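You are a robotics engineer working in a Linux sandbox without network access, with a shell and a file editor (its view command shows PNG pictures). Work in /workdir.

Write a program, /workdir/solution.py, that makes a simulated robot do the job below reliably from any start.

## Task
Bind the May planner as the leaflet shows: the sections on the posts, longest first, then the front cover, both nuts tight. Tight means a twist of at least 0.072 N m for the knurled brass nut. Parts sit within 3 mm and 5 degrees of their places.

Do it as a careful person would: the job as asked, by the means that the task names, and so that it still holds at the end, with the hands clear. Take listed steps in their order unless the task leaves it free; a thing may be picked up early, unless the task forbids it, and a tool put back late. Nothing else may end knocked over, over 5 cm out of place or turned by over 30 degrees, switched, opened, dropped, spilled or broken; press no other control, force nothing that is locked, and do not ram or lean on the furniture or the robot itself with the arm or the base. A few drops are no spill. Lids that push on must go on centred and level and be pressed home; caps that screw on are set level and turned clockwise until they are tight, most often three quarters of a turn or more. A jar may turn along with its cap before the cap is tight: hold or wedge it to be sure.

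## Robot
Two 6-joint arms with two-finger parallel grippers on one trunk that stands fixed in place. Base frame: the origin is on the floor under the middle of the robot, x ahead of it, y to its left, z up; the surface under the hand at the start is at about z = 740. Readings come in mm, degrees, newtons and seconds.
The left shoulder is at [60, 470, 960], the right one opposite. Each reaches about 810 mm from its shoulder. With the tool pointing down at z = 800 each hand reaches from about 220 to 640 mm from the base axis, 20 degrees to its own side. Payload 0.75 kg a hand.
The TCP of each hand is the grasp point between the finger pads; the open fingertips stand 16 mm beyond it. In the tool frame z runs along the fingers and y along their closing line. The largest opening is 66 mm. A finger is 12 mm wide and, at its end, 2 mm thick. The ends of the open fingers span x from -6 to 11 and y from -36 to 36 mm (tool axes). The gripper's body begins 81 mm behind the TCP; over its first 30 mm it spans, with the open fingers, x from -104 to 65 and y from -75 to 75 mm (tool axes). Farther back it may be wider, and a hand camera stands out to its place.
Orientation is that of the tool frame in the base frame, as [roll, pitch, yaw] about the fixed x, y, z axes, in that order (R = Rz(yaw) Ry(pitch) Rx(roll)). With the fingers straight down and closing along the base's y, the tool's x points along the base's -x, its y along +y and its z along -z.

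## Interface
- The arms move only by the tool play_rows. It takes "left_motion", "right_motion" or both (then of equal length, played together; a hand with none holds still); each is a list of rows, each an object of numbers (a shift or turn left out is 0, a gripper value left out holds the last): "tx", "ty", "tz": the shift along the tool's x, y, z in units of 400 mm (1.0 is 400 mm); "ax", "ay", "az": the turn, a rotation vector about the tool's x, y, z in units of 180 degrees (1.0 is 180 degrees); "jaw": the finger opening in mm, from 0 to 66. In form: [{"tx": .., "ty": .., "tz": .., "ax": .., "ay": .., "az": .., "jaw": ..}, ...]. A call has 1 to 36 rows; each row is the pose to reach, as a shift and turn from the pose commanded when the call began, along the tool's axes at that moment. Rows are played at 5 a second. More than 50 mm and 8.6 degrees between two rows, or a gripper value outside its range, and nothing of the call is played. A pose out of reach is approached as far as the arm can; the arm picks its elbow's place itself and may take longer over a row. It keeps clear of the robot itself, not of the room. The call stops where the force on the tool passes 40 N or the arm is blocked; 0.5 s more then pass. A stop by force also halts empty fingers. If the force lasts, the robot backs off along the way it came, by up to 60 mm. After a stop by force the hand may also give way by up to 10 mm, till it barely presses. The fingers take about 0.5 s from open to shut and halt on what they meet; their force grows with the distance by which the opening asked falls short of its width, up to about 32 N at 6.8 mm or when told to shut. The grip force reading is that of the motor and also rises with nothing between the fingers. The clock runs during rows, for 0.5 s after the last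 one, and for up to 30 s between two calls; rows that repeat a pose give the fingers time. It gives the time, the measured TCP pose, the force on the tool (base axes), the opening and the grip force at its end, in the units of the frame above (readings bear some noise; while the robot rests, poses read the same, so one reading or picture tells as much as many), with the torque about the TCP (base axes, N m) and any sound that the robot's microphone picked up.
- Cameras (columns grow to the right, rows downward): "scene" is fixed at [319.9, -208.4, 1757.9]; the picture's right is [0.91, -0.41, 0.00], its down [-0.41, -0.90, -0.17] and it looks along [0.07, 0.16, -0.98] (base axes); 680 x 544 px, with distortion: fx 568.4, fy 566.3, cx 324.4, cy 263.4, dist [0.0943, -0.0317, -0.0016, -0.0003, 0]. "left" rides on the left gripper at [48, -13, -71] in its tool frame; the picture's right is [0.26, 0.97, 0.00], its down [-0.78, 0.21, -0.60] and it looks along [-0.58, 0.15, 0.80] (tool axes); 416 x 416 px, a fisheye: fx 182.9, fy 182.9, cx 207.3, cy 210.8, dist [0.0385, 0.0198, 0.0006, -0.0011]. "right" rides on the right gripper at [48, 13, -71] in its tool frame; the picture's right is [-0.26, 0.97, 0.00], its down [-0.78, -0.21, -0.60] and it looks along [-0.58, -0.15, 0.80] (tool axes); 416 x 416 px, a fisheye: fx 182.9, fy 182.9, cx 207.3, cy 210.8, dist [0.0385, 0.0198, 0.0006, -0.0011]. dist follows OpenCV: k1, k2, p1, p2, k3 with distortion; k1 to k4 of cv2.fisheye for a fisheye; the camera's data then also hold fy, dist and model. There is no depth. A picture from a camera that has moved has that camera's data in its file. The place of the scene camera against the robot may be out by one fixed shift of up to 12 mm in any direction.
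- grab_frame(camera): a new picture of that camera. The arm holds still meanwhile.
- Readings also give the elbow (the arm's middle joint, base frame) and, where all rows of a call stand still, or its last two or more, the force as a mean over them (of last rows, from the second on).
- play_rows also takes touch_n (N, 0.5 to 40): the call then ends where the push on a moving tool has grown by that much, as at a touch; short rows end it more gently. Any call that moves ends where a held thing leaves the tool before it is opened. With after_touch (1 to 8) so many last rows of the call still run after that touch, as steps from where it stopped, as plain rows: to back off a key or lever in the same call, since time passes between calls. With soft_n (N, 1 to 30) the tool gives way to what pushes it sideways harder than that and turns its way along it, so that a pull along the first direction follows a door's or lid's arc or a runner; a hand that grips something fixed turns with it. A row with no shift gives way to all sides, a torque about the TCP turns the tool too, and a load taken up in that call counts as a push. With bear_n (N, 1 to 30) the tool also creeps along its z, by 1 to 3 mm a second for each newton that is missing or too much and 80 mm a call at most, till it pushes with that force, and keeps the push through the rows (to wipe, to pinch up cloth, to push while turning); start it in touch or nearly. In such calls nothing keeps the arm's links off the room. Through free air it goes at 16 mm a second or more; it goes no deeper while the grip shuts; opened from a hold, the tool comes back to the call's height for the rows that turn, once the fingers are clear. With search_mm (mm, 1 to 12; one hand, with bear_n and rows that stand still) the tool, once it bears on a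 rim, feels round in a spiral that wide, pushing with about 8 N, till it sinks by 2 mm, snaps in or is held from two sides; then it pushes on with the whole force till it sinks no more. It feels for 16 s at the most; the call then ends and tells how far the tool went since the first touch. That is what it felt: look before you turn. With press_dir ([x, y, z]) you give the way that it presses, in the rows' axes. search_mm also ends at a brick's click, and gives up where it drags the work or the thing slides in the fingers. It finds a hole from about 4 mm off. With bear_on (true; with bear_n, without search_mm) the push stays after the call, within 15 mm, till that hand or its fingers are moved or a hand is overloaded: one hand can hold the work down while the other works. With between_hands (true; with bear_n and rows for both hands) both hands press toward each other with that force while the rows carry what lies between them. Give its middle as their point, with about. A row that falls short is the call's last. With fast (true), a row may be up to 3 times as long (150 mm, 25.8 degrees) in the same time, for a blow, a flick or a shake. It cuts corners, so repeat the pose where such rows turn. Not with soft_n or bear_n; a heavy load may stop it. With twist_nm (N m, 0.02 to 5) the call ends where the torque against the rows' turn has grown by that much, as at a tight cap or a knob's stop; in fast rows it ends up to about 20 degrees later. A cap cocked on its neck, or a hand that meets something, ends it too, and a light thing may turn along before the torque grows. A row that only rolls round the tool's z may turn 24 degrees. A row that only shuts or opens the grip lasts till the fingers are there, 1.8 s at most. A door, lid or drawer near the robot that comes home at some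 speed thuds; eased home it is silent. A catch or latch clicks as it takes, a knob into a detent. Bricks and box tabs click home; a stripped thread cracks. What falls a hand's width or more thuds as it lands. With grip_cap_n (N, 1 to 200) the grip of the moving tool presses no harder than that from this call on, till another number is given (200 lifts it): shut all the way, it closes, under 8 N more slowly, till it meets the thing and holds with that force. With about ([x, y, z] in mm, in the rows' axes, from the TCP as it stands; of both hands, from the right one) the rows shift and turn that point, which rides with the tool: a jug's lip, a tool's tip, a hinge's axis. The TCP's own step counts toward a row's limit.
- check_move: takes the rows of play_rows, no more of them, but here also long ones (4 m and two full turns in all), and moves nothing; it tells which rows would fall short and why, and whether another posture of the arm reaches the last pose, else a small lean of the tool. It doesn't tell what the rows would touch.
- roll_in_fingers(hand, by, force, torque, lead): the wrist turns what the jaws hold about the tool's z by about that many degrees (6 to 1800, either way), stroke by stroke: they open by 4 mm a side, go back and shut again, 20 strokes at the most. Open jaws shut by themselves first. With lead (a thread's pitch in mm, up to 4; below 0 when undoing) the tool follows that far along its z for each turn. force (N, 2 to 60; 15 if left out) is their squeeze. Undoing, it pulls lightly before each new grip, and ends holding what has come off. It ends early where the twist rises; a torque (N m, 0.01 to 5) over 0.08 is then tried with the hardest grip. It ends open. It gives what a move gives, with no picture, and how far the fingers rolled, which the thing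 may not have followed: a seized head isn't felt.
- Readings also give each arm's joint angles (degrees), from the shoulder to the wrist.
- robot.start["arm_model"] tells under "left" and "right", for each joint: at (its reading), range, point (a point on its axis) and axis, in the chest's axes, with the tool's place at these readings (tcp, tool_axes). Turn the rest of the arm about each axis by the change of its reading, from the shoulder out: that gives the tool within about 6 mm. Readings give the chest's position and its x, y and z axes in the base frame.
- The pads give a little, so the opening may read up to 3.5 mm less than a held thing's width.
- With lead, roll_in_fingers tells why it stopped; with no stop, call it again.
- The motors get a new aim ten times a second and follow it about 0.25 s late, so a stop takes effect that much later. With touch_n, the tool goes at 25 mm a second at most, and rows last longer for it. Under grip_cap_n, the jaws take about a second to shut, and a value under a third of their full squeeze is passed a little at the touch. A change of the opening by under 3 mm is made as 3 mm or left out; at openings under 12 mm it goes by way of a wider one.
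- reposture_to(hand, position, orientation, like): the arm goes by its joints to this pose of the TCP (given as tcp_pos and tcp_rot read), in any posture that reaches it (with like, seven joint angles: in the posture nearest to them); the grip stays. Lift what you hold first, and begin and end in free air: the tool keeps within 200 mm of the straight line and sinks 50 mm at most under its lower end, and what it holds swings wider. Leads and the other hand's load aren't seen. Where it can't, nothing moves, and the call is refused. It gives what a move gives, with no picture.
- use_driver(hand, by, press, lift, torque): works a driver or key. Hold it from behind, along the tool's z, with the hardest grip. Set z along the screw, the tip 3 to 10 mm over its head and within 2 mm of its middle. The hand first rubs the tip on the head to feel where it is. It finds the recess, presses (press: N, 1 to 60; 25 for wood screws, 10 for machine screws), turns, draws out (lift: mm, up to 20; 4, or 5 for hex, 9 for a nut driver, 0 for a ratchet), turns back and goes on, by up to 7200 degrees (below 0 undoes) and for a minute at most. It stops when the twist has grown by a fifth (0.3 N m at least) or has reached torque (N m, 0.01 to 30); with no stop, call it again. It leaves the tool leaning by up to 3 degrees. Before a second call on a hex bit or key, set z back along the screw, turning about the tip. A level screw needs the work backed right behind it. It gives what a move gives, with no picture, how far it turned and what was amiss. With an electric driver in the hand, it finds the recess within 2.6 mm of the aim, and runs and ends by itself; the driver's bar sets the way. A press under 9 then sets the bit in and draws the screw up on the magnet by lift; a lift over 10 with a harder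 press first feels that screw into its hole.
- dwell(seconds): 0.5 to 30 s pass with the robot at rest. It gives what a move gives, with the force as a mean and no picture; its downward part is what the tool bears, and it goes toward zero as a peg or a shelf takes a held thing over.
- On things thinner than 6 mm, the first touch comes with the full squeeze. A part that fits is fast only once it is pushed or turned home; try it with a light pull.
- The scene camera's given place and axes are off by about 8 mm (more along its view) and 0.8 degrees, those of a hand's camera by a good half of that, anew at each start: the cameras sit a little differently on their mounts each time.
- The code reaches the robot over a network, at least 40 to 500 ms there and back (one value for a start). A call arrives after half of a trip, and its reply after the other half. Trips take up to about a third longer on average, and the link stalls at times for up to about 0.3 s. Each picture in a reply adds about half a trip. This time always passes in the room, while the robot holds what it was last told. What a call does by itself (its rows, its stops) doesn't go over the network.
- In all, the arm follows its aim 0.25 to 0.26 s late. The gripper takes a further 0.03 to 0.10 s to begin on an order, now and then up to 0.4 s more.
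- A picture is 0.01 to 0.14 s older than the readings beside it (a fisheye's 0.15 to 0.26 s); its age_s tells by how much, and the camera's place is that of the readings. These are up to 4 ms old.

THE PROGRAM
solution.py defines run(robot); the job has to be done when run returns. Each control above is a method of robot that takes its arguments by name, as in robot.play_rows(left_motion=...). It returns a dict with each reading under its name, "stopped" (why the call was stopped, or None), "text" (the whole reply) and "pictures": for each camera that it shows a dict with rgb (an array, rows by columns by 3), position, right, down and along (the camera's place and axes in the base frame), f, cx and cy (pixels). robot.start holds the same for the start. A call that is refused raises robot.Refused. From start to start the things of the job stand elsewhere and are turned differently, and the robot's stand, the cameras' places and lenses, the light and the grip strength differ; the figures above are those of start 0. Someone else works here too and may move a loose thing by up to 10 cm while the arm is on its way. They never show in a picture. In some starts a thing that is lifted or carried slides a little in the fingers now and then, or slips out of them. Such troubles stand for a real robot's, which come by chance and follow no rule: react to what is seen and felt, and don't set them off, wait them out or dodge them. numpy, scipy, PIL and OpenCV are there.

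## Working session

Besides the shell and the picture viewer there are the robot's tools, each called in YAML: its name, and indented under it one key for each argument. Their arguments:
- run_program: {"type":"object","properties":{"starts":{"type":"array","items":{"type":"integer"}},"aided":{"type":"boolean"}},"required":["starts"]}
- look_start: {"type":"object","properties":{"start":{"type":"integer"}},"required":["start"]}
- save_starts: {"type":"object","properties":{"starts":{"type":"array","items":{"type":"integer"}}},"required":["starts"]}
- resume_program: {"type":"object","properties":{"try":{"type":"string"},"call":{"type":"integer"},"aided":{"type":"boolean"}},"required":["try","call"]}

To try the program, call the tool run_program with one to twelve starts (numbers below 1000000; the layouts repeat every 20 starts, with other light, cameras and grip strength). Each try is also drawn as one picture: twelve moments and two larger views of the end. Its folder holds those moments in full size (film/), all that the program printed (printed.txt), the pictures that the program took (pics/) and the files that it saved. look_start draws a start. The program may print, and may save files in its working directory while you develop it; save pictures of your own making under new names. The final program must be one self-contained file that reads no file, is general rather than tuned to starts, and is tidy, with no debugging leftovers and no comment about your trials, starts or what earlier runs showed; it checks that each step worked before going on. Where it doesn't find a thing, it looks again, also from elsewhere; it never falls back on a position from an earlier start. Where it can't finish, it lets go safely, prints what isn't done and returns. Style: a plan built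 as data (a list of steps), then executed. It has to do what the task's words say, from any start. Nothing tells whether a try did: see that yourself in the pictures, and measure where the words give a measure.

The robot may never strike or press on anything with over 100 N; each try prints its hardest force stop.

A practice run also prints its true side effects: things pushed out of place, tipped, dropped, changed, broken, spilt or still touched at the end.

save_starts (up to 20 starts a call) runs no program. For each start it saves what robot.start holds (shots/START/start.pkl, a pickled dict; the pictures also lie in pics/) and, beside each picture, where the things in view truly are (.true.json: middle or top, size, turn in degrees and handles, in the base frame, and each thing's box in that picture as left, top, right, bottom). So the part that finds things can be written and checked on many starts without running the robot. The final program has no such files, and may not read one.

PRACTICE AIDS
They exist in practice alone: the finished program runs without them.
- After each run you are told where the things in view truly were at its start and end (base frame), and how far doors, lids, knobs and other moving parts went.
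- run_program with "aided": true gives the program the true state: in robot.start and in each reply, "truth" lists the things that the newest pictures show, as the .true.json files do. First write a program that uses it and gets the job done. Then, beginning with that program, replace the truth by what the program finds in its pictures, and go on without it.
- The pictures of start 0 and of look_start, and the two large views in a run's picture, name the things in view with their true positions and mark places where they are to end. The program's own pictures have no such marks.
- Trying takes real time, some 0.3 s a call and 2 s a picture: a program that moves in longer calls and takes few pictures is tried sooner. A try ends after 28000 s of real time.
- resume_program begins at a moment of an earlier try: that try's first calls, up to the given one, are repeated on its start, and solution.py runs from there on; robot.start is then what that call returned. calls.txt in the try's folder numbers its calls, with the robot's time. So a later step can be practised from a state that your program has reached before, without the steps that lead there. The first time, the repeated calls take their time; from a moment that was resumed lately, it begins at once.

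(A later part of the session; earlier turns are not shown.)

```bash
cd /workdir && cat dev/trace.py dev/build.py dev/calls.py; ls runs | tail -20; ls runs/021_start9
```

```text
import pickle, os, time, traceback
DBG=open(os.environ.get('DBG','dbg.txt'),'w'); SHOTS=[] if os.environ.get('DBG') else __import__('collections').deque(maxlen=0); STATE={'calls':0,'pics':0}
def P(*a):
    print(f"[{STATE['calls']}/{STATE['pics']}]",*a,file=DBG); DBG.flush()
def delta(A,B,pivot=(0,0,0)): return six(inv(A@pose(pivot))@B@pose(pivot))
def TRACE(tag,*a):
    if tag=='track':
        arm,view,fit,edges,hid=a; t0=inv(view.board)@inv(arm.mount); t1=inv(fit.T)@inv(arm.mount)
        P(tag,arm.side,f'{fit.used}/{fit.seen} {fit.rms:.2f} at',t1[:3,3].round(0),'inn',np.r_[t1[:3,3]-t0[:3,3],turn_of(t1@inv(t0))].round(1),'sig',fit.sigma[:3].round(1))
        e=edges.moved(fit.T); SHOTS.append((tag,STATE['pics'],view,e.point[view.visible(e.point,hid)]))
    elif tag in('leaf','held','seated','nutfit'):
        arm,view,fit,edges,hid,guess=a
        P(tag,arm.side,f'{fit.used}/{fit.seen} {fit.rms:.2f} inn',delta(guess,fit.T,(0,-51,0) if tag!='nutfit' else (0,0,0)).round(1),'sig',fit.sigma.round(1))
        e=edges.moved(fit.T); SHOTS.append((tag,STATE['pics'],view,e.point[view.visible(e.point,hid)]))
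    elif tag=='head':
        if os.environ.get('V'): P(tag,f'{a[0].used}/{a[0].seen}',six(a[1]).round(0),a[2])
    elif tag=='miss':
        arm,A,B=a; P(tag,(A[:3,3]-B[:3,3]).round(1),turn_of(A@inv(B)).round(1),'z %.1f'%A[2,3],'F',arm.force)
    elif tag=='lower':
        arm,miss,yaw,push,lag=a; P('  low',miss.round(1),'yaw %.2f push %.1f lag %.1f'%(yaw,push,lag))
    elif tag=='holes': P(tag,a[0].round(1).ravel(),'push %.1f'%a[1])
    elif tag=='step': P(tag,*a); snap(); STATE['done']+=1
    elif tag=='board': P(tag,six(a[0]).round(1))
    elif tag=='mount': P(tag,a[0].side,a[1].used,'%.2f'%a[1].rms,inv(a[1].T)[:3,3])
    elif tag=='slide': P(tag,*[f'{arm.read[:3,3].round(1)} F{arm.force.round(0)} '+(str(a[1][arm].round(1)) if len(a)>1 else '') for arm in a[0].arms])
    elif tag=='grip': P(tag,a[0].jaw,six(inv(a[1])).round(1))
    else: P(tag,*a)

class Packer(pickle.Pickler):
    def persistent_id(s,o):
        if isinstance(o,Recorder): return 'robot'
        if isinstance(o,type) and globals().get(o.__name__) is o and o.__name__[0].isupper() and o.__name__ not in('Rotation','ConvexHull'): return o.__name__
class Unpacker(pickle.Unpickler):
    def persistent_load(s,k): return STATE['robot'] if k=='robot' else globals()[k]
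def snap():
    with open(STATE.get('dir','.')+f"/snap_{STATE['calls']}.pkl",'wb') as f:
        Packer(f).dump((STATE['done'],STATE['calls'],STATE['pics'],STATE['job'].__dict__))
_init=Job.__init__
def _keep(self,robot):
    STATE['job']=self; _init(self,robot)
    if STATE.get('snap'):
        done,STATE['calls'],STATE['pics'],d=Unpacker(open(STATE['snap'],'rb')).load()
        for old,new in zip(d['arms'],self.arms):
            for k,v in new.__dict__.items(): old.__dict__.setdefault(k,v)
        for n,old in d['leaves'].items():
            for k,v in self.leaves[n].__dict__.items():
                if k!='T': setattr(old,k,v)
        d['board'].edges=self.board.edges
        self.__dict__.update(d); STATE['done']=done; del PLAN[:done]
        if globals().get('experiment'): PLAN[:]=[('experiment',experiment)]; globals()['ATTEMPTS']=1
Job.__init__=_keep
class Recorder:
    def __init__(s,robot,past=(),snap=None):
        s.robot=robot; s.past=list(past); s.log=[]
        if s.past: _,kw,s.start=s.past.pop(0); snap=kw.get('snap')
        elif snap: s.start=load_log(os.path.dirname(snap)+'/log.pkl')[0][2]
        else: s.start=robot.start
        STATE.update(snap=snap,robot=s,done=0)
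        s.log.append(('start',{'snap':snap},pack(s.start))); s.Refused=getattr(robot,'Refused',RuntimeError)
    def __getattr__(s,name):
        def call(**kw):
            if s.past:
                n,_,r=s.past.pop(0)
                if n!=name: raise SystemExit(f'replay diverged: {n} vs {name}')
            elif s.robot is None: raise SystemExit('replay over')
            else: r=getattr(s.robot,name)(**kw)
            STATE['calls']+=1; STATE['pics']+=name=='grab_frame'
            s.log.append((name,kw,pack(r)))
            for l in r['text'].split('\n'):
                if any(w in l for w in('sound','heard','micro')): P('SOUND',l)
            return r
        return call
    def dump(s): pickle.dump(s.log,open('log.pkl','wb'))
def pack(r):
    r=dict(r); r['pictures']={c:dict(p,rgb=cv2.imencode('.png',p['rgb'])[1]) for c,p in r.get('pictures',{}).items() if c!='scene'}; return r
def load_log(fn):
    L=pickle.load(open(fn,'rb'))
    for n,kw,r in L:
        for p in r['pictures'].values(): p['rgb']=cv2.imdecode(p['rgb'],1)
    return L
_run=run
def run(robot):
    rec=Recorder(robot,snap=SNAP)
    try: _run(rec); snap()
    except Exception: P(traceback.format_exc()); print(traceback.format_exc()[-400:])
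    finally: rec.dump()
# usage: build.py [final | RUN NCALLS [experiment.py]]
import sys,glob,re,os
src=''.join(open(f).read() for f in sorted(glob.glob('/workdir/src/*.py')))
if len(sys.argv)>1 and sys.argv[1]=='final':
    src=''.join(l for l in src.splitlines(True) if not l.strip().startswith('TRACE('))
else:
    snap=f'/workdir/runs/{sys.argv[1]}/snap_{sys.argv[2]}.pkl' if len(sys.argv)>2 else None
    assert not snap or os.path.exists(snap),snap
    src+='\nnp.set_printoptions(precision=2,suppress=True,linewidth=200)\nSNAP=%r\n'%(snap,)+open('/workdir/dev/trace.py').read()
    if len(sys.argv)>3: src+='\n'+open(sys.argv[3]).read()
compile(src,'solution.py','exec'); open('/workdir/solution.py','w').write(src)
import pickle,sys,numpy as np
np.set_printoptions(precision=2,suppress=True,linewidth=200)
L=pickle.load(open(f'/workdir/runs/{sys.argv[1]}/log.pkl','rb')); a,b=int(sys.argv[2]),int(sys.argv[3]); side=sys.argv[4] if len(sys.argv)>4 else 'left'
for i in range(a,min(b+1,len(L))):
    n,kw,r=L[i]
    m=kw.get(side+'_motion')
    s=''
    if m:
        l=m[-1]; s=f"n{len(m)} t{np.array([l['tx'],l['ty'],l['tz']])*400} a{np.array([l['ax'],l['ay'],l['az']])*180} jaw{l.get('jaw','')}"
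    o={k:v for k,v in kw.items() if not k.endswith('motion')}
    if side+'_tcp_pos' in r: print(i,n[:4],s,o if n=='play_rows' and o else '','->',r[side+'_tcp_pos'],r[side+'_tcp_rot'],'F',r[side+'_force'],'T',r[side+'_wrist_torque'][2],'w',r[side+'_gripper_width'],(r['stopped'] or '')[:90])
    else: print(i,n)
020_start1
020_start10
020_start11
020_start18
020_start2
020_start3
020_start4
020_start5
020_start6
020_start7
020_start8
020_start9
021_start1
021_start11
021_start18
021_start3
021_start6
021_start7
021_start8
021_start9
calls.txt
dbg.txt
film
film.png
log.pkl
pics
printed.txt
snap_0.pkl
snap_13.pkl
snap_152.pkl
snap_197.pkl
snap_240.pkl
snap_30.pkl
snap_310.pkl
snap_349.pkl
snap_382.pkl
snap_4.pkl
snap_433.pkl
snap_453.pkl
snap_628.pkl
snap_77.pkl
snap_919.pkl
solution.py
```

```bash
cd /workdir && python dev/calls.py 021_start9 628 722 left | cut -c1-200
```

```text
628 play n22 t[127.31 270.29 -81.85] a[  21.18   15.49 -100.06] jaw66.0  -> [397.7, 446.3, 930.1] [-178.1, -23.8, -91.1] F [1.6, -0.1, -0.8] T -0.02 w 65.9 
629 play n24 t[284.54  55.7  190.32] a[-19.77 -16.97  88.83] jaw30.0  -> [345.3, 114.5, 867.5] [179.4, 0.3, -179.9] F [-0.7, 1.5, -0.4] T 0.01 w 30.1 
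630 grab_frame
631 play n10 t[  -0.29 -103.14   -5.94] a[ 1.07 -0.2  -0.55] jaw30.0  -> [346.5, 12.2, 870.5] [-179.8, 0.9, -180.0] F [-2.6, 3.3, 1.0] T 0.0 w 30.1 
632 grab_frame
633 play n16 t[ -4.32 210.85 -10.95] a[-0.28 -1.31 -0.28] jaw30.0  -> [348.5, 221.8, 876.6] [-179.8, 1.5, -179.4] F [1.5, -1.7, -0.5] T 0.0 w 30.1 
634 grab_frame
635 play n11 t[ 19.77 -87.67  76.85] a[-0.79  1.77  0.53] jaw  -> [336.1, 130.9, 808.3] [179.9, 0.7, -179.7] F [0.7, 0.4, 1.2] T -0.01 w 30.1 
636 grab_frame
637 play n8 t[-3.62  5.69 22.37] a[ 0.36 -0.02 -0.04] jaw  -> [338.2, 135.7, 785.3] [-179.5, 0.7, -179.7] F [0.1, 0.0, 0.8] T 0.04 w 30.1 
638 grab_frame
639 play n5 t[ 0.7  -6.46  3.  ] a[ 0.   -0.7   0.55] jaw  -> [334.8, 134.0, 779.8] [179.8, 0.9, 179.8] F [-0.9, 1.2, 0.4] T 0.0 w 30.1 
640 play n4 t[-2.33  0.46  3.5 ] a[-0.12 -0.7  -0.23] jaw  -> [337.9, 133.2, 776.3] [179.8, 1.6, 179.7] F [-1.6, 0.2, 1.1] T -0.01 w 30.1 
641 play n4 t[0.8  1.22 3.5 ] a[-0.34  0.19 -0.34] jaw  -> [338.2, 133.9, 774.0] [179.6, 1.6, -180.0] F [-1.4, 1.9, 1.2] T -0.07 w 30.1 
642 play n4 t[1.09 0.49 3.49] a[-0.13  0.28 -0.04] jaw  -> [337.2, 134.5, 768.7] [179.3, 1.3, -179.8] F [-1.1, 1.5, 1.2] T 0.02 w 30.1 
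643 play n3 t[ 0.02 -0.14  1.5 ] a[ 0.04 -0.01  0.15] jaw  -> [337.3, 133.9, 768.4] [179.5, 1.4, -179.8] F [-1.5, 1.3, 0.6] T 0.0 w 30.1 
644 play n3 t[0.09 0.23 1.5 ] a[-0.06  0.01  0.08] jaw  -> [338.4, 133.1, 767.8] [179.8, 1.6, -179.8] F [0.0, 0.3, 1.8] T -0.01 w 30.1 
645 play n3 t[0.63 0.64 1.49] a[-0.18  0.17  0.08] jaw  -> [338.2, 133.3, 767.6] [179.7, 1.6, -179.8] F [-0.1, 0.4, -0.2] T 0.0 w 30.1 
646 play n3 t[0.53 0.53 1.5 ] a[-0.15  0.14  0.08] jaw  -> [337.2, 134.4, 765.9] [179.3, 1.3, -179.9] F [-0.9, 1.1, 2.9] T 0.06 w 30.1 
647 play n3 t[ 0.02 -0.03  1.5 ] a[ 0.01 -0.    0.03] jaw  -> [337.3, 134.3, 765.9] [179.3, 1.3, 180.0] F [-0.7, 0.9, 5.3] T 0.05 w 29.9 
648 play n6 t[0. 0. 0.] a[0. 0. 0.] jaw8.0 {'grip_cap_n': 21} -> [336.9, 132.0, 765.7] [179.7, 1.5, -180.0] F [0.7, 0.0, 4.1] T 0.04 w 15.0 
649 grab_frame
650 play n3 t[ -5.32  -7.01 -27.07] a[ 1.56 -1.36  0.36] jaw  -> [336.7, 133.0, 777.5] [179.5, 1.4, -180.0] F [0.7, -1.1, -1.9] T 0.03 w 15.0 
651 play n7 t[ -0.93  -0.43 -59.18] a[ 0.16  0.21 -0.15] jaw  -> [335.4, 133.4, 837.6] [179.3, 1.5, 179.8] F [-0.1, -0.4, -0.9] T 0.04 w 15.0 
652 play n11 t[-132.53  -42.27   -0.14] a[-0.17  1.25 -0.45] jaw  -> [467.9, 84.6, 848.8] [-179.8, 0.7, -179.7] F [-4.1, 3.0, -0.5] T 0.05 w 15.0 
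653 grab_frame
654 play n11 t[ 5.06 -0.83 24.25] a[-0.75 -0.14  0.1 ] jaw  -> [468.8, 83.8, 829.1] [-179.8, 0.8, -179.8] F [0.1, -0.4, 0.5] T 0.03 w 15.0 
655 grab_frame
656 play n4 t[1.58 0.74 3.48] a[-0.2   0.43 -0.14] jaw  -> [466.7, 84.1, 825.3] [179.9, 0.6, -179.8] F [1.0, 0.7, 1.2] T -0.04 w 15.0 
657 play n4 t[-0.59  0.53  3.5 ] a[-0.14 -0.19 -0.13] jaw  -> [467.0, 83.7, 824.0] [180.0, 0.7, -179.9] F [0.3, -0.3, 0.8] T 0.0 w 15.0 
658 play n4 t[-0.28  0.92  3.5 ] a[-0.26 -0.1  -0.22] jaw  -> [466.1, 86.7, 818.4] [179.5, 0.8, -179.5] F [-0.4, 0.9, 1.4] T 0.0 w 15.0 
659 play n3 t[-1.13 -2.04 -0.01] a[ 0.58 -0.32  0.15] jaw  -> [466.6, 85.2, 818.3] [179.8, 0.9, -179.4] F [-0.8, 0.3, 0.7] T 0.01 w 15.0 
660 play n2 t[-0.65 -0.57 -0.  ] a[ 0.16 -0.19  0.27] jaw  -> [467.3, 85.4, 818.1] [179.7, 1.1, -179.5] F [-1.8, 1.0, 0.4] T 0.03 w 15.0 
661 play n2 t[ 0.05 -0.77 -0.  ] a[0.22 0.01 0.16] jaw  -> [467.2, 84.3, 817.9] [180.0, 1.1, -179.6] F [0.5, 1.5, 0.9] T 0.01 w 15.0 
662 play n3 t[-0.    0.36  1.5 ] a[-0.09 -0.02  0.07] jaw  -> [467.5, 84.0, 817.6] [-179.9, 1.2, -179.7] F [-0.3, -0.2, 0.5] T 0.05 w 15.0 
663 play n2 t[ 0.24  0.64 -0.  ] a[-0.18  0.07 -0.03] jaw  -> [467.5, 83.8, 817.1] [-179.9, 1.2, -179.7] F [-0.2, 0.2, 0.9] T 0.02 w 15.0 
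664 play n3 t[0.17 0.43 1.5 ] a[-0.12  0.04 -0.01] jaw  -> [467.7, 83.9, 815.8] [-179.9, 1.2, -179.7] F [-1.0, 1.4, 5.1] T 0.03 w 15.0 
665 play n3 t[0.26 0.38 1.5 ] a[-0.1   0.06 -0.01] jaw  -> [467.7, 83.9, 815.8] [-180.0, 1.2, -179.7] F [-1.2, 1.5, 1.9] T -0.01 w 15.0 
666 play n3 t[0.26 0.37 1.5 ] a[-0.1   0.06 -0.01] jaw  -> [467.8, 83.8, 815.7] [-180.0, 1.2, -179.7] F [0.7, -1.2, 8.1] T 0.01 w 15.0 
667 play n10 t[0. 0. 0.] a[ -0.     0.   179.22] jaw  -> [464.7, 83.9, 815.0] [-179.5, -0.9, 1.1] F [-6.1, 4.9, 5.9] T 0.06 w 14.4 
668 play n2 t[  2.2    1.93 -11.  ] a[-0.79  0.8  -0.02] jaw  -> [464.6, 84.0, 815.1] [-179.5, -0.8, 0.7] F [-4.6, 3.6, -2.0] T 0.08 w 14.4 
669 play n6 t[0. 0. 0.] a[0. 0. 0.] jaw30.0  -> [466.3, 82.9, 815.2] [-179.8, -1.3, 0.7] F [-0.1, -0.4, -0.2] T 0.01 w 30.4 
670 play n15 t[0. 0. 0.] a[ 0.    0.   89.98] jaw  -> [467.2, 81.6, 816.6] [-178.5, 0.0, -89.7] F [1.2, -0.3, -0.6] T -0.03 w 30.4 
671 play n4 t[-3.32  0.46 -0.03] a[-0.13 -0.95  0.04] jaw  -> [465.2, 86.6, 814.9] [-178.9, 1.3, -89.7] F [-0.1, -0.6, -0.9] T -0.02 w 30.4 
672 play n2 t[ 0.67 -1.05  0.02] a[ 0.3   0.19 -0.01] jaw  -> [466.7, 85.9, 815.7] [-178.6, 1.1, -89.5] F [0.2, -1.1, -0.7] T 0.03 w 30.4 
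673 play n6 t[0. 0. 0.] a[0. 0. 0.] jaw0.0 {'grip_cap_n': 15} -> [465.6, 85.9, 816.1] [-178.9, 1.1, -89.4] F [-0.7, 1.5, -0.8] T 0.0 w 14.6 
674 play n15 t[0. 0. 0.] a[  0.     0.   -90.02] jaw  -> [464.6, 84.3, 816.0] [-179.1, -1.2, 0.8] F [-2.9, 2.0, 0.6] T 0.02 w 14.4 
675 play n2 t[ 0.22  0.18 -1.05] a[-0.08  0.08 -0.  ] jaw  -> [464.6, 84.3, 816.0] [-179.1, -1.2, 0.8] F [-1.0, 1.0, 1.1] T 0.04 w 14.4 
676 play n6 t[0. 0. 0.] a[0. 0. 0.] jaw30.0  -> [466.0, 84.0, 815.6] [-179.2, -1.6, 0.8] F [-0.7, -1.2, 0.2] T 0.01 w 30.4 
677 play n15 t[0. 0. 0.] a[-0.   -0.   90.45] jaw  -> [467.5, 84.2, 816.0] [-178.2, 0.6, -90.0] F [1.3, -2.1, 0.1] T -0.02 w 30.4 
678 play n3 t[-1.64  0.78 -0.01] a[-0.22 -0.47  0.02] jaw  -> [465.7, 86.2, 816.1] [-178.8, 1.2, -90.0] F [-0.3, -0.1, -0.7] T -0.02 w 30.4 
679 play n6 t[0. 0. 0.] a[0. 0. 0.] jaw0.0 {'grip_cap_n': 15} -> [464.7, 86.6, 816.3] [-179.0, 1.4, -90.0] F [-2.0, 0.9, 0.1] T 0.0 w 14.4 
680 play n15 t[0. 0. 0.] a[  0.     0.   -90.52] jaw  -> [464.1, 84.6, 815.8] [-179.0, -1.1, 0.7] F [1.2, -1.6, 0.4] T 0.05 w 14.4 
681 play n2 t[ 0.01  0.01 -0.06] a[-0.  0. -0.] jaw  -> [464.1, 84.6, 815.8] [-179.0, -1.1, 0.7] F [0.9, -2.6, 0.1] T 0.04 w 14.4 
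682 play n6 t[0. 0. 0.] a[0. 0. 0.] jaw30.0  -> [465.5, 86.2, 816.0] [-179.0, -1.1, 0.7] F [0.6, 0.4, -1.1] T 0.08 w 30.4 
683 play n15 t[0. 0. 0.] a[-0.   -0.   90.08] jaw  -> [466.1, 87.9, 815.5] [-178.7, 1.4, -89.5] F [0.2, -0.3, -1.3] T -0.02 w 30.4 
684 play n6 t[0. 0. 0.] a[0. 0. 0.] jaw0.0 {'grip_cap_n': 15} -> [465.0, 87.2, 816.0] [-178.8, 1.5, -89.6] F [-0.4, -0.8, -0.1] T 0.03 w 14.4 
685 play n15 t[0. 0. 0.] a[  0.     0.   -90.04] jaw  -> [462.9, 84.2, 816.3] [-178.8, -1.1, 0.8] F [-2.5, 0.6, -0.3] T 0.06 w 14.4 
686 play n2 t[ 0.12  0.09 -0.56] a[-0.04  0.04 -0.  ] jaw  -> [462.8, 84.3, 816.5] [-178.8, -1.1, 0.8] F [-1.4, 1.1, -0.1] T 0.03 w 14.4 
687 play n6 t[0. 0. 0.] a[0. 0. 0.] jaw30.0  -> [463.7, 85.8, 817.4] [-178.6, -1.0, 0.8] F [-2.3, 2.3, 0.3] T 0.06 w 30.4 
688 play n15 t[0. 0. 0.] a[-0.   -0.   90.46] jaw  -> [464.8, 85.8, 815.4] [-178.6, 1.2, -90.2] F [2.3, -3.0, 0.3] T -0.02 w 30.4 
689 play n6 t[0. 0. 0.] a[0. 0. 0.] jaw0.0 {'grip_cap_n': 15} -> [464.3, 86.6, 815.2] [-178.8, 1.3, -90.1] F [1.6, -2.0, 0.0] T 0.01 w 14.4 
690 play n15 t[0. 0. 0.] a[  0.     0.   -90.53] jaw  -> [462.9, 84.7, 816.7] [-178.8, -1.1, 0.7] F [-2.0, 0.4, 0.3] T 0.04 w 14.4 
691 play n2 t[ 0.25  0.19 -1.2 ] a[-0.09  0.09 -0.  ] jaw  -> [464.1, 84.7, 816.5] [-179.0, -1.3, 0.8] F [-0.8, -1.1, -2.3] T -0.01 w 14.6 
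692 play n6 t[0. 0. 0.] a[0. 0. 0.] jaw30.0  -> [464.5, 86.3, 817.3] [-178.6, -1.3, 0.6] F [-0.1, 0.8, -0.9] T 0.01 w 30.4 
693 play n15 t[0. 0. 0.] a[-0.   -0.   90.32] jaw  -> [464.7, 87.1, 817.2] [-178.8, 1.5, -90.1] F [-1.2, 1.0, 0.0] T -0.04 w 30.4 
694 play n6 t[0. 0. 0.] a[0. 0. 0.] jaw0.0 {'grip_cap_n': 15} -> [465.1, 86.8, 817.4] [-178.8, 1.3, -90.1] F [-0.2, 1.4, 0.4] T -0.05 w 14.4 
695 play n15 t[0. 0. 0.] a[  0.     0.   -90.61] jaw  -> [463.8, 84.4, 817.5] [-179.0, -1.3, 1.1] F [0.0, -1.2, -0.2] T 0.04 w 14.4 
696 play n2 t[ 0.17  0.13 -0.83] a[-0.06  0.06 -0.  ] jaw  -> [463.5, 84.5, 817.5] [-179.0, -1.2, 1.0] F [-0.7, -0.7, -0.5] T 0.02 w 14.4 
697 play n6 t[0. 0. 0.] a[0. 0. 0.] jaw30.0  -> [464.5, 86.5, 817.9] [-178.5, -1.3, 0.9] F [-2.0, 1.3, -1.2] T 0.01 w 30.4 
698 play n15 t[0. 0. 0.] a[-0.   -0.   90.65] jaw  -> [465.5, 85.6, 818.2] [-178.6, 1.1, -90.1] F [1.9, -1.1, 0.0] T -0.02 w 30.4 
699 play n2 t[-0.48  0.62  2.97] a[-0.22 -0.21  0.01] jaw  -> [466.3, 85.0, 817.7] [-178.4, 0.9, -90.1] F [2.2, -1.9, -0.9] T -0.03 w 30.4 
700 play n2 t[ 0.39 -0.51 -2.45] a[ 0.18  0.18 -0.01] jaw  -> [465.3, 85.8, 817.8] [-178.7, 1.2, -90.0] F [0.5, -0.6, -0.1] T -0.02 w 30.4 
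701 play n6 t[0. 0. 0.] a[0. 0. 0.] jaw0.0 {'grip_cap_n': 15} -> [464.6, 85.9, 818.3] [-178.7, 1.3, -89.8] F [-2.1, 0.7, 0.7] T 0.0 w 14.4 
702 play n15 t[0. 0. 0.] a[ -0.     0.   -90.17] jaw  -> [463.5, 84.7, 818.1] [-178.9, -1.2, 0.4] F [-2.9, 0.8, 1.0] T 0.03 w 14.4 
703 play n2 t[ 0.2   0.16 -0.97] a[-0.07  0.07 -0.  ] jaw  -> [463.0, 84.9, 818.3] [-178.8, -1.1, 0.4] F [-2.3, 1.4, 0.9] T 0.03 w 14.4 
704 play n6 t[0. 0. 0.] a[0. 0. 0.] jaw30.0  -> [466.3, 84.6, 818.3] [-179.1, -1.7, 0.4] F [2.5, -2.3, 0.2] T 0.01 w 30.4 
705 play n15 t[0. 0. 0.] a[-0.   -0.   90.07] jaw  -> [467.3, 85.5, 819.3] [-178.2, 0.9, -90.0] F [1.0, -2.0, -0.4] T -0.01 w 30.4 
706 play n2 t[-0.48  0.62  2.97] a[-0.22 -0.21  0.01] jaw  -> [465.6, 87.2, 818.6] [-178.7, 1.3, -90.0] F [-0.5, 1.6, 0.0] T -0.03 w 30.4 
707 play n2 t[-0.49  0.62  2.97] a[-0.22 -0.21  0.01] jaw  -> [466.3, 86.8, 817.7] [-178.4, 1.1, -89.9] F [2.0, -1.5, 0.5] T 0.0 w 30.4 
708 play n2 t[ 1.07 -1.38 -6.83] a[ 0.5   0.49 -0.02] jaw  -> [465.6, 87.5, 819.4] [-178.8, 1.4, -89.7] F [-1.9, 2.3, -0.5] T -0.03 w 30.4 
709 play n2 t[-0.48  0.62  2.97] a[-0.22 -0.21  0.01] jaw  -> [466.7, 86.2, 819.3] [-178.4, 1.0, -89.7] F [1.5, -1.5, -0.6] T -0.03 w 30.4 
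710 play n2 t[-0.48  0.62  2.97] a[-0.22 -0.21  0.01] jaw  -> [465.8, 87.1, 819.4] [-178.7, 1.4, -89.7] F [-2.0, 1.8, 0.9] T 0.0 w 30.4 
711 play n2 t[-0.49  0.62  2.97] a[-0.22 -0.21  0.01] jaw  -> [466.7, 86.0, 818.4] [-178.4, 1.0, -89.7] F [1.6, -1.4, 1.2] T -0.01 w 30.4 
712 play n2 t[-0.49  0.62  2.98] a[-0.22 -0.21  0.01] jaw  -> [465.6, 87.7, 816.0] [-178.7, 1.4, -89.8] F [-1.7, 1.0, 0.6] T 0.03 w 30.4 
713 play n2 t[ 1.51 -1.96 -9.75] a[ 0.71  0.7  -0.03] jaw  -> [465.5, 87.5, 816.0] [-178.8, 1.4, -89.7] F [-0.5, -0.2, -1.3] T 0.03 w 30.4 
714 play n6 t[0. 0. 0.] a[0. 0. 0.] jaw0.0 {'grip_cap_n': 15} -> [465.0, 87.0, 816.1] [-178.8, 1.2, -89.7] F [0.8, -1.1, 2.4] T -0.01 w 14.4 
715 play n15 t[0. 0. 0.] a[ -0.     0.   -90.26] jaw  -> [465.3, 85.5, 818.8] [-178.9, -1.2, 0.8] F [-0.6, 0.1, -2.5] T 0.03 w 14.4 
716 play n2 t[-0.03 -0.02  0.12] a[ 0.01 -0.01  0.  ] jaw  -> [465.3, 85.5, 818.8] [-178.9, -1.2, 0.8] F [-0.6, 0.1, -1.2] T 0.02 w 14.4 
717 play n6 t[0. 0. 0.] a[0. 0. 0.] jaw30.0  -> [465.5, 85.6, 819.0] [-178.9, -1.2, 0.8] F [-0.7, 0.6, -0.8] T 0.08 w 30.4 
718 play n15 t[0. 0. 0.] a[-0.  -0.  90.3] jaw  -> [466.1, 86.1, 816.7] [-178.4, 1.1, -89.9] F [2.5, -2.4, -0.6] T 0.0 w 30.4 
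719 play n2 t[-1.05 -0.81  0.01] a[ 0.23 -0.3   0.01] jaw  -> [465.6, 86.5, 816.1] [-178.5, 1.1, -89.9] F [2.2, -2.9, -1.0] T -0.05 w 30.4 
720 play n3 t[-0.75 -1.2   0.02] a[ 0.34 -0.21  0.01] jaw  -> [466.8, 87.7, 816.2] [-178.2, 1.5, -89.8] F [0.8, -0.7, -0.9] T -0.03 w 30.4 
721 play n3 t[0. 0. 0.] a[ 0.  -0.   1.5] jaw  -> [466.1, 88.4, 816.4] [-178.5, 1.7, -90.6] F [-0.1, -1.1, 0.2] T 0.06 w 30.4 
722 play n3 t[0. 0. 0.] a[ 0.  -0.   1.5] jaw  -> [467.0, 89.3, 816.6] [-178.3, 2.0, -92.4] F [0.0, -0.5, -0.1] T 0.05 w 30.4 
```

View /workdir/runs/021_start9/film.png

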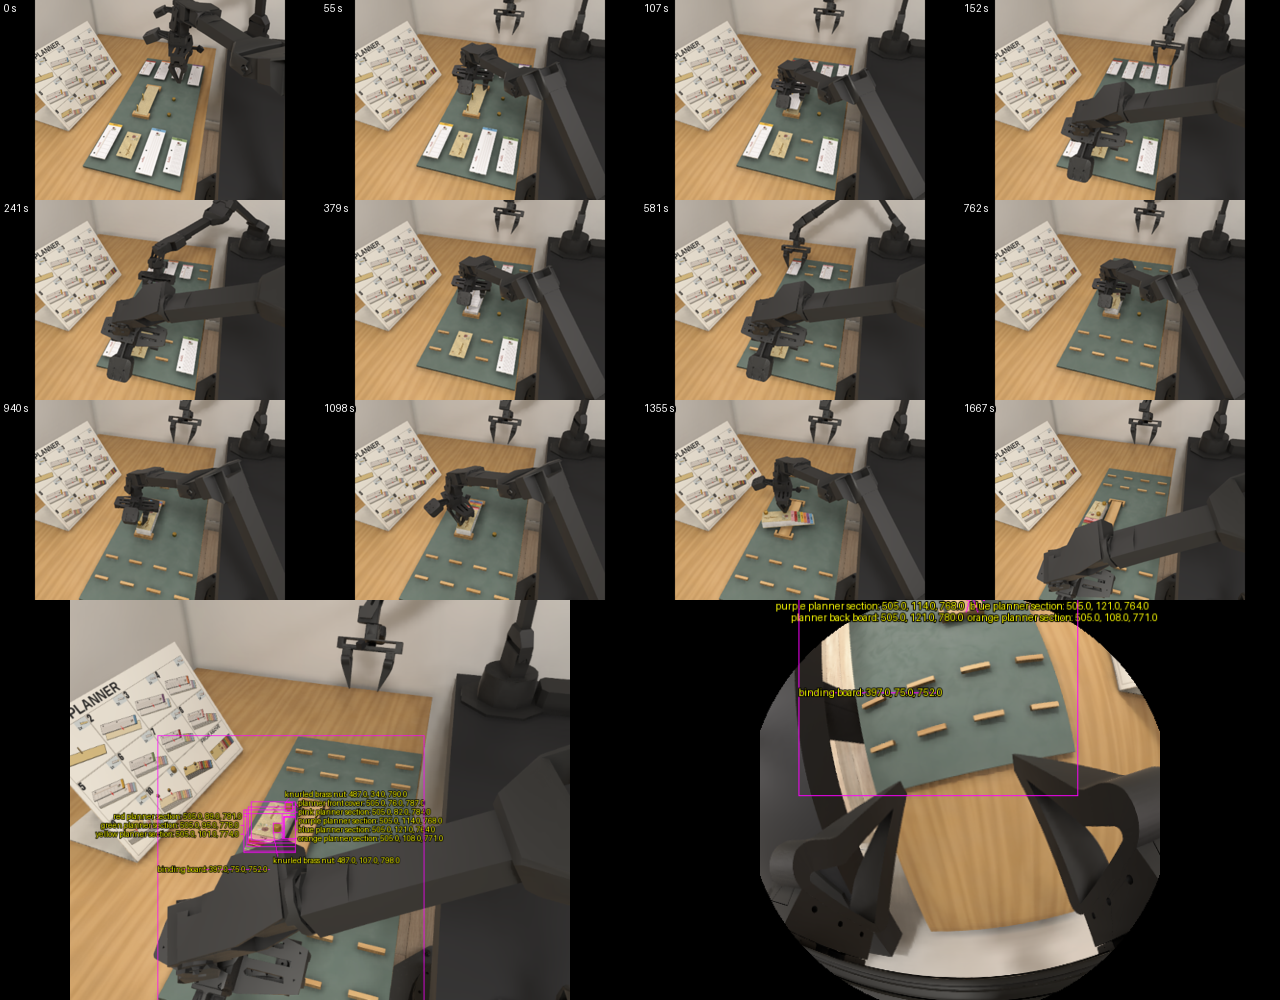

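```bash
cd /workdir && python dev/calls.py 021_start9 722 830 left | cut -c1-200 | awk 'NR%3==1'; grep -n "^\[\(6[3-9]\|7\|8\|9\)[0-9]*/" runs/021_start9/dbg.txt | grep -v "  low\|centre" | tail -50 | cut -c1-220
```

```text
722 play n3 t[0. 0. 0.] a[ 0.  -0.   1.5] jaw  -> [467.0, 89.3, 816.6] [-178.3, 2.0, -92.4] F [0.0, -0.5, -0.1] T 0.05 w 30.4 
725 play n3 t[0. 0. 0.] a[ 0.  -0.   1.5] jaw  -> [466.5, 89.2, 817.1] [-178.6, 2.0, -96.8] F [-1.2, 1.4, -0.1] T 0.01 w 30.4 
728 play n6 t[0. 0. 0.] a[0. 0. 0.] jaw0.0 {'grip_cap_n': 200} -> [468.1, 88.1, 817.2] [-178.2, 1.8, -99.8] F [1.9, -2.5, 0.7] T 0.06 w 14.7 
731 play n3 t[0. 0. 0.] a[ 0.  -0.   3.5] jaw  -> [467.3, 88.7, 819.5] [-179.0, 2.3, -110.1] F [-3.0, 3.6, -2.4] T 0.04 w 14.7 
734 play n3 t[0. 0. 0.] a[ 0.  -0.   3.5] jaw  -> [467.7, 88.2, 819.6] [-179.3, 2.4, -120.7] F [-1.3, -0.3, -2.3] T 0.02 w 14.7 
737 play n3 t[0. 0. 0.] a[ 0.  -0.   3.5] jaw  -> [468.2, 88.1, 817.8] [-179.5, 2.4, -131.2] F [1.0, -0.3, -3.4] T 0.05 w 14.7 
740 play n3 t[0. 0. 0.] a[-0.  -0.   3.5] jaw  -> [466.7, 89.6, 817.3] [179.4, 2.4, -141.8] F [-1.8, 2.3, -2.3] T 0.04 w 14.6 
743 play n3 t[0. 0. 0.] a[-0.  -0.   3.5] jaw  -> [467.7, 88.2, 817.0] [179.5, 2.3, -152.3] F [1.3, -1.9, -1.5] T 0.05 w 14.6 
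746 play n3 t[0. 0. 0.] a[-0.  -0.   3.5] jaw  -> [467.4, 89.0, 817.8] [178.8, 2.1, -162.9] F [-0.9, 0.6, -3.1] T 0.03 w 14.2 
749 play n3 t[0. 0. 0.] a[-0.  -0.   3.5] jaw  -> [467.7, 89.2, 817.9] [178.4, 1.9, -173.1] F [-1.6, 1.0, -2.5] T 0.03 w 14.2 
752 play n3 t[0. 0. 0.] a[-0.  -0.   3.5] jaw  -> [467.6, 89.2, 817.0] [178.1, 1.5, 176.0] F [-0.3, 0.6, -2.8] T 0.04 w 14.2 
755 play n3 t[0. 0. 0.] a[-0.  -0.   3.5] jaw  -> [468.6, 88.7, 818.2] [177.9, 1.4, 165.8] F [-0.4, 0.1, -4.0] T 0.04 w 14.2 
758 play n3 t[0. 0. 0.] a[-0.  -0.   3.5] jaw  -> [468.1, 88.8, 818.0] [177.7, 0.9, 155.3] F [-1.5, 1.2, -3.1] T 0.0 w 14.2 
761 play n3 t[0. 0. 0.] a[-0.  -0.   3.5] jaw  -> [467.7, 89.2, 817.2] [177.6, 0.3, 144.7] F [0.0, -0.2, -2.7] T 0.02 w 14.2 
764 play n3 t[0. 0. 0.] a[-0.  -0.   3.5] jaw  -> [468.3, 89.0, 816.8] [177.5, 0.0, 134.1] F [0.6, -0.5, -3.5] T 0.03 w 14.2 
767 play n3 t[0. 0. 0.] a[-0.   0.   3.5] jaw  -> [468.6, 88.8, 816.0] [177.5, -0.2, 123.8] F [3.0, -1.6, -1.2] T 0.06 w 14.2 
770 play n3 t[0. 0. 0.] a[-0.   0.   3.5] jaw  -> [468.3, 89.2, 816.1] [177.6, -0.8, 113.3] F [0.4, 0.5, -3.7] T 0.02 w 14.2 
773 play n3 t[0. 0. 0.] a[-0.   0.   3.5] jaw  -> [467.8, 89.7, 816.4] [177.9, -1.4, 102.9] F [0.2, -0.2, -2.8] T 0.01 w 14.2 
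776 play n3 t[0. 0. 0.] a[-0.   0.   3.5] jaw  -> [467.6, 90.5, 816.6] [178.3, -1.9, 92.1] F [-0.7, 0.7, -3.3] T 0.04 w 14.2 
779 play n3 t[0. 0. 0.] a[-0.   0.   3.5] jaw  -> [468.2, 90.3, 816.8] [178.6, -2.0, 81.7] F [-0.9, 0.9, -2.5] T 0.04 w 14.2 
782 play n3 t[0. 0. 0.] a[-0.   0.   3.5] jaw  -> [469.8, 89.3, 817.3] [178.6, -2.2, 71.6] F [0.8, -1.1, -1.0] T 0.05 w 14.2 
785 play n3 t[0. 0. 0.] a[-0.   0.   3.5] jaw  -> [469.6, 89.5, 817.4] [179.1, -2.4, 61.0] F [0.5, -0.6, -1.8] T 0.02 w 14.2 
788 play n3 t[0. 0. 0.] a[-0.   0.   3.5] jaw  -> [469.4, 89.8, 817.5] [179.7, -2.6, 50.2] F [-0.2, 0.0, -2.2] T 0.01 w 14.2 
791 play n3 t[0. 0. 0.] a[-0.   0.   3.5] jaw  -> [469.5, 90.0, 817.6] [-179.8, -2.6, 39.9] F [-0.4, 0.9, -2.4] T 0.03 w 14.2 
794 play n3 t[0. 0. 0.] a[0.  0.  3.5] jaw  -> [469.5, 90.0, 817.6] [-179.4, -2.5, 29.4] F [0.3, 0.2, -2.5] T 0.06 w 14.2 
797 play n3 t[0. 0. 0.] a[0.  0.  3.5] jaw  -> [470.9, 89.7, 817.2] [-179.2, -2.4, 18.7] F [1.1, -1.8, -1.6] T 0.06 w 14.2 
800 play n3 t[0. 0. 0.] a[0.  0.  3.5] jaw  -> [470.8, 90.0, 816.9] [-178.8, -2.3, 8.6] F [2.4, -1.3, -1.2] T 0.04 w 14.2 
803 play n3 t[0. 0. 0.] a[0.  0.  3.5] jaw  -> [471.4, 90.3, 816.4] [-178.5, -2.2, -1.9] F [3.2, -2.3, -0.8] T 0.04 w 14.2 
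806 play n15 t[0. 0. 0.] a[ 0.    0.   87.53] jaw  -> [467.9, 87.6, 818.3] [-178.0, 1.5, -90.8] F [0.5, -1.1, -1.2] T -0.05 w 30.2 
809 play n2 t[-0.45  0.66  2.98] a[-0.22 -0.21  0.01] jaw  -> [468.9, 87.0, 818.8] [-177.9, 1.4, -90.5] F [-0.8, 1.0, 1.2] T -0.03 w 30.2 
812 play n5 t[-3.14 -3.8   0.15] a[ 1.09 -0.9   0.04] jaw  -> [471.7, 90.4, 816.5] [-177.2, 2.5, -90.5] F [0.9, 0.4, -1.0] T -0.04 w 30.2 
815 play n3 t[0. 0. 0.] a[0.  0.  1.5] jaw  -> [473.7, 92.4, 817.0] [-176.7, 3.1, -92.5] F [1.5, 0.4, 0.0] T 0.03 w 30.2 
818 play n3 t[0. 0. 0.] a[0.  0.  1.5] jaw  -> [473.3, 92.0, 816.2] [-177.0, 3.2, -97.2] F [2.2, -2.2, -0.2] T 0.07 w 30.2 
821 play n6 t[0. 0. 0.] a[0. 0. 0.] jaw0.0 {'grip_cap_n': 200} -> [473.0, 93.0, 814.3] [-177.2, 3.5, -100.5] F [3.3, -1.6, -0.2] T 0.04 w 0.0 
824 play n4 t[-0.44 -0.37 -9.58] a[-0.02  0.04 -0.01] jaw  -> [469.2, 94.6, 832.8] [-177.6, 3.9, -100.6] F [0.7, -0.7, -2.0] T 0.03 w 25.0 
827 play n25 t[-344.17  136.05  -73.13] a[  1.03  25.09 -11.64] jaw66.0  -> [395.4, 448.7, 928.1] [-178.5, -23.9, -90.4] F [-0.8, -1.1, -1.5] T 0.0 w 65.8 
830 play n4 t[-1.11  0.45 12.51] a[-1.8   0.4  -0.89] jaw66.0  -> [398.2, 448.2, 922.3] [-178.9, -24.2, -89.8] F [-1.1, -0.4, -0.2] T -0.01 w 65.8 
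769:[889/135] track left 139/160 0.19 at [-121.   42.  123.] inn [ 0.1  0.  -0.1 -0.   0.  -0. ] sig [0.1 0.2 0.2]
770:[889/135] nut? [19. 99.  6.] [ 20.97 102.75  12.31] 19 36 0.3910605246385327 0.22984445
771:[889/135] nut? [ -33. -214.    6.] [ -30.03 -217.83   12.52] 15 36 0.4674102687796499 0.20699112
772:[889/135] nut? [ -54. -214.    6.] [ -56.96 -217.2    12.8 ] 17 36 0.36309785206962303 0.2066081
773:[889/135] nut? [  33. -293.    6.] [  29.79 -298.35   12.6 ] 18 27 0.2694372236692871 0.20458908
774:[889/135] nut? [-121.  293.    6.] [-116.97  297.97   12.58] 16 36 0.37928324192563456 0.1708978
775:[889/135] nut? [-139.  293.    6.] [-140.74  297.89   12.99] 14 36 0.21268410997253465 0.162352
776:[889/135] nut? [-116.  214.    6.] [-111.76  218.16   12.73] 13 36 0.3107801703792078 0.15501979
777:[891/136] track left 116/138 0.25 at [-50. 257. 130.] inn [ 0.  -0.   0.2  0.   0.   0. ] sig [0.2 0.2 0.2]
778:[893/137] track left 92/103 0.07 at [109. 123. 116.] inn [-0.  -0.1  0.   0.  -0.   0. ] sig [0.3 0.1 0.2]
779:[893/137] nut? [135. 294.   6.] [141.05 292.26  11.4 ] 12 36 0.577194626450774 0.17407468
780:[893/137] SETBACK no loose nut is to be seen
781:[900/139] track left 115/143 0.10 at [  3. 373. 177.] inn [-3.3  4.1  4.   0.   0.  -0.1] sig [0.6 0.3 0.2]
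782:[900/139] track right 128/144 0.12 at [  -2. -375.  173.] inn [-6.1  4.6  3.9 -0.1 -0.1 -0.2] sig [0.6 0.3 0.2]
783:[900/139] board [394.5  75.7 745.    0.    0.    0.2]
784:[902/140] track left 87/123 0.13 at [-54.  45. 119.] inn [0.  0.  0.1 0.  0.  0. ] sig [0.3 0.2 0.2]
785:[902/140] nut? [ 118. -293.    6.] [ 116.56 -290.85   11.48] 13 36 0.32015386462019324 0.22266306
786:[902/140] nut? [-35. 293.   6.] [-29.03 291.54  10.86] 18 36 0.44484290820363337 0.2009505
787:[902/140] nut? [19. 94.  6.] [17.32 92.16 11.97] 18 36 0.42347903271865567 0.17477475
788:[902/140] nut? [-140.  293.    6.] [-142.14  297.76   12.96] 16 36 0.4672230155341779 0.16247399
789:[902/140] nut? [-33. 214.   6.] [-28.61 211.52  10.98] 18 36 0.42847857089860475 0.16153309
790:[902/140] nut? [-116.  293.    6.] [-113.26  297.85   13.  ] 17 36 0.22682448622838966 0.15968072
791:[902/140] nut? [-53. 214.   6.] [-57.09 218.41  12.97] 17 36 0.33403285236622354 0.15395811
792:[904/141] track left 77/116 0.14 at [-50. -56. 125.] inn [ 0.1  0.1  0.1  0.  -0.   0. ] sig [0.3 0.5 0.2]
793:[904/141] nut? [ -31. -294.    6.] [ -27.94 -295.72   12.11] 10 36 0.6109392726216576 0.2318328
794:[904/141] nut? [ -45. -294.    6.] [ -39.7  -290.77   11.08] 12 36 0.5299869381461483 0.22850208
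795:[904/141] nut? [  42. -294.    6.] [  37.16 -297.29   12.54] 15 36 0.5798324128048933 0.20659086
796:[904/141] nut? [-34. 214.   6.] [-30.85 219.41  12.42] 15 36 0.49253124443623314 0.17351703
797:[904/141] nut? [-115. -214.    6.] [-112.75 -214.97   12.22] 11 36 0.41763626727095693 0.17199539
798:[904/141] nut? [-131.  214.    6.] [-129.06  220.75   13.05] 12 29 0.20810865732805497 0.1719405
799:[904/141] nut? [-117.  214.    6.] [-114.1   220.02   13.1 ] 17 36 0.19683372247920178 0.16606548
800:[904/141] nut? [ -37. -214.    6.] [ -41.71 -216.45   12.41] 13 36 0.6428022831216166 0.16573523
801:[906/142] track left 144/159 0.14 at [-45. 143. 129.] inn [-0.2 -0.1 -0.1 -0.   0.  -0. ] sig [0.2 0.3 0.1]
802:[906/142] nut? [ 18. -94.   6.] [ 16.64 -93.75  11.83] 18 36 0.5236087410030781 0.16186476
803:[906/142] nut? [-39. 295.   6.] [-36.28 298.31  12.66] 13 36 0.3884687241117607 0.16141652
804:[906/142] nut? [-52. 295.   6.] [-56.66 298.65  12.74] 18 36 0.37627676768074525 0.15731281
805:[908/143] track left 140/161 0.20 at [-122.   44.  123.] inn [-0.1  0.2 -0.1  0.  -0.   0. ] sig [0.1 0.2 0.2]
806:[908/143] nut? [19. 98.  6.] [ 21.44 102.66  12.53] 17 36 0.28267268936879114 0.22692068
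807:[908/143] nut? [ -32. -214.    6.] [ -28.69 -217.17   12.84] 14 36 0.4255136929806649 0.20583078
808:[908/143] nut? [ -53. -214.    6.] [ -56.26 -216.95   12.94] 17 36 0.5340222759457454 0.20434387
809:[908/143] nut? [-116.  293.    6.] [-113.48  297.61   12.59] 18 36 0.5305100422783382 0.16369537
810:[910/144] track left 84/105 0.17 at [-47. 255. 131.] inn [-0.3 -0.1 -0.2  0.  -0.  -0. ] sig [0.3 0.2 0.2]
811:[912/145] track left 94/105 0.09 at [108. 123. 118.] inn [-0.1 -0.1 -0.  -0.   0.   0. ] sig [0.2 0.1 0.2]
812:[912/145] nut? [136. 294.   6.] [139.96 297.95  12.64] 15 36 0.5550771266346166 0.17331742
813:[912/145] nut? [146.  35.   6.] [145.92  33.13  11.98] 15 36 0.3577938267089823 0.16644089
814:[912/145] nut? [116. 294.   6.] [113.16 297.28  12.53] 13 36 0.4378587853275056 0.16332912
815:[912/145] SETBACK no loose nut is to be seen
816:[919/147] track left 111/137 0.09 at [  1. 372. 175.] inn [-3.   4.3  3.8 -0.   0.1 -0.2] sig [0.6 0.3 0.2]
817:[919/147] track right 129/145 0.14 at [  -0. -374.  174.] inn [-5.5  4.6  4.  -0.   0.  -0.1] sig [0.5 0.3 0.2]
818:[919/147] board [394.5  75.7 745.    0.    0.    0.2]
```

```bash
cd /workdir && for r in runs/01[5-9]* runs/02*; do [ -f $r/dbg.txt ] && { echo "== $r: $(grep -c '' $r/dbg.txt) $(tail -1 $r/printed.txt | cut -c1-60)"; grep SETBACK $r/dbg.txt | cut -c1-110 | uniq -f1 -c | head -8; }; done
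```

```text
== runs/015_start0: 77 The planner is bound.
== runs/016_start0: 104 Not done: experiment
      1 [581/90] SETBACK stopped in row 1 (left hand): the force on the tool passed its limit at 43 N (the readings ar
      1 [582/90] SETBACK a place is out of the arm's reach
== runs/017_start0: 100 Not done: experiment
      1 [536/88] SETBACK stopped in row 15 (left hand): the held thing left the tool; the commanded pose is now the me
      1 [537/88] SETBACK a place is out of the arm's reach
== runs/018_start0: 112 The planner is bound.
== runs/019_start1: 155 Not done: put the purple section on the posts; put the orang
      1 [75/20] SETBACK the blue section doesn't lie on the stack
      1 [166/32] SETBACK the purple section doesn't lie on the stack
      9 [172/32] SETBACK row 1 steps farther than a row can; nothing moved
== runs/019_start18: 140 Not done: put the blue section on the posts; put the purple 
      2 [97/22] SETBACK the blue section doesn't lie on the stack
      7 [162/31] SETBACK row 1 steps farther than a row can; nothing moved
== runs/019_start4: 229 Not done: put the yellow section on the posts; put the green
      2 [209/38] SETBACK the yellow section doesn't lie on the stack
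      7 [256/44] SETBACK row 1 steps farther than a row can; nothing moved
== runs/019_start7: 568 Not done: screw the first nut tight; screw the second nut ti
      2 [383/69] SETBACK the nut has shifted in the fingers
      1 [517/80] SETBACK the nut isn't on the post
      1 [555/89] SETBACK the nut isn't where it was
      1 [603/99] SETBACK the nut won't go on the post
== runs/020_start1: 278 
== runs/020_start10: 565 The planner is bound.
== runs/020_start11: 391 
== runs/020_start18: 263 
== runs/020_start2: 694 The planner is bound.
      1 [880/100] SETBACK the board won't slide to its place
== runs/020_start3: 214 
== runs/020_start4: 579 The planner is bound.
== runs/020_start5: 699 The planner is bound.
      1 [1084/95] SETBACK the board won't slide to its place
== runs/020_start6: 355 Trying to put the red section on the posts: stopped in row 5
      1 [185/38] SETBACK stopped in row 4 (left hand): the held thing left the tool; the commanded pose is now the mea
      1 [313/66] SETBACK the red section isn't where it was
      1 [337/70] SETBACK stopped in row 5 (right hand): the held thing left the tool; the commanded pose is now the me
== runs/020_start7: 656 Not done: screw the first nut tight; screw the second nut ti
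      1 [182/38] SETBACK stopped in row 1 (left hand): the held thing left the tool; the commanded pose is now the mea
      1 [205/41] SETBACK stopped in row 6 (left hand): the held thing left the tool; the commanded pose is now the mea
      1 [488/90] SETBACK the fingers missed the nut on its post
      1 [522/91] SETBACK the fingers don't get round the nut
      1 [538/92] SETBACK the nut has come off its post
      3 [573/100] SETBACK the nut won't go on the post
== runs/020_start8: 754 Not done: screw the second nut tight; slide the board back t
      1 [58/16] SETBACK stopped in row 6 (left hand): the held thing left the tool; the commanded pose is now the meas
      1 [739/97] SETBACK the arm doesn't follow
      1 [757/98] SETBACK the fingers don't get round the nut
      1 [771/99] SETBACK the nut has come off its post
      3 [791/105] SETBACK no loose nut is to be seen
== runs/020_start9: 643 Not done: screw the second nut tight; slide the board back t
      1 [55/16] SETBACK stopped in row 5 (left hand): the held thing left the tool; the commanded pose is now the meas
      1 [179/36] SETBACK stopped in row 5 (right hand): the held thing left the tool; the commanded pose is now the me
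      5 [625/106] SETBACK the arm doesn't follow
      1 [747/111] SETBACK the nut has come off its post
== runs/021_start1: 677 The planner is bound.
      2 [643/96] SETBACK the fingers don't settle round the nut
      1 [823/104] SETBACK stopped in row 1 (left hand): the held thing left the tool; the commanded pose is now the me
== runs/021_start11: 646 The planner is bound.
      2 [168/35] SETBACK the orange section doesn't lie on the stack
== runs/021_start18: 568 The planner is bound.
== runs/021_start3: 600 The planner is bound.
      1 [146/32] SETBACK stopped in row 5 (right hand): the held thing left the tool; the commanded pose is now the me
== runs/021_start6: 575 The planner is bound.
      1 [413/79] SETBACK the fingers didn't reach the board beside the nut
== runs/021_start7: 251 Not done: put the yellow section on the posts; put the green
      1 [200/38] SETBACK stopped in row 11 (left hand): the held thing left the tool; the commanded pose is now the me
      5 [237/50] SETBACK the yellow section isn't to be seen
== runs/021_start8: 584 The planner is bound.
== runs/021_start9: 818 Not done: screw the second nut tight; slide the board back t
      1 [821/109] SETBACK the fingers missed the nut on its post
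      1 [836/113] SETBACK the nut has come off its post
      4 [855/121] SETBACK no loose nut is to be seen
```

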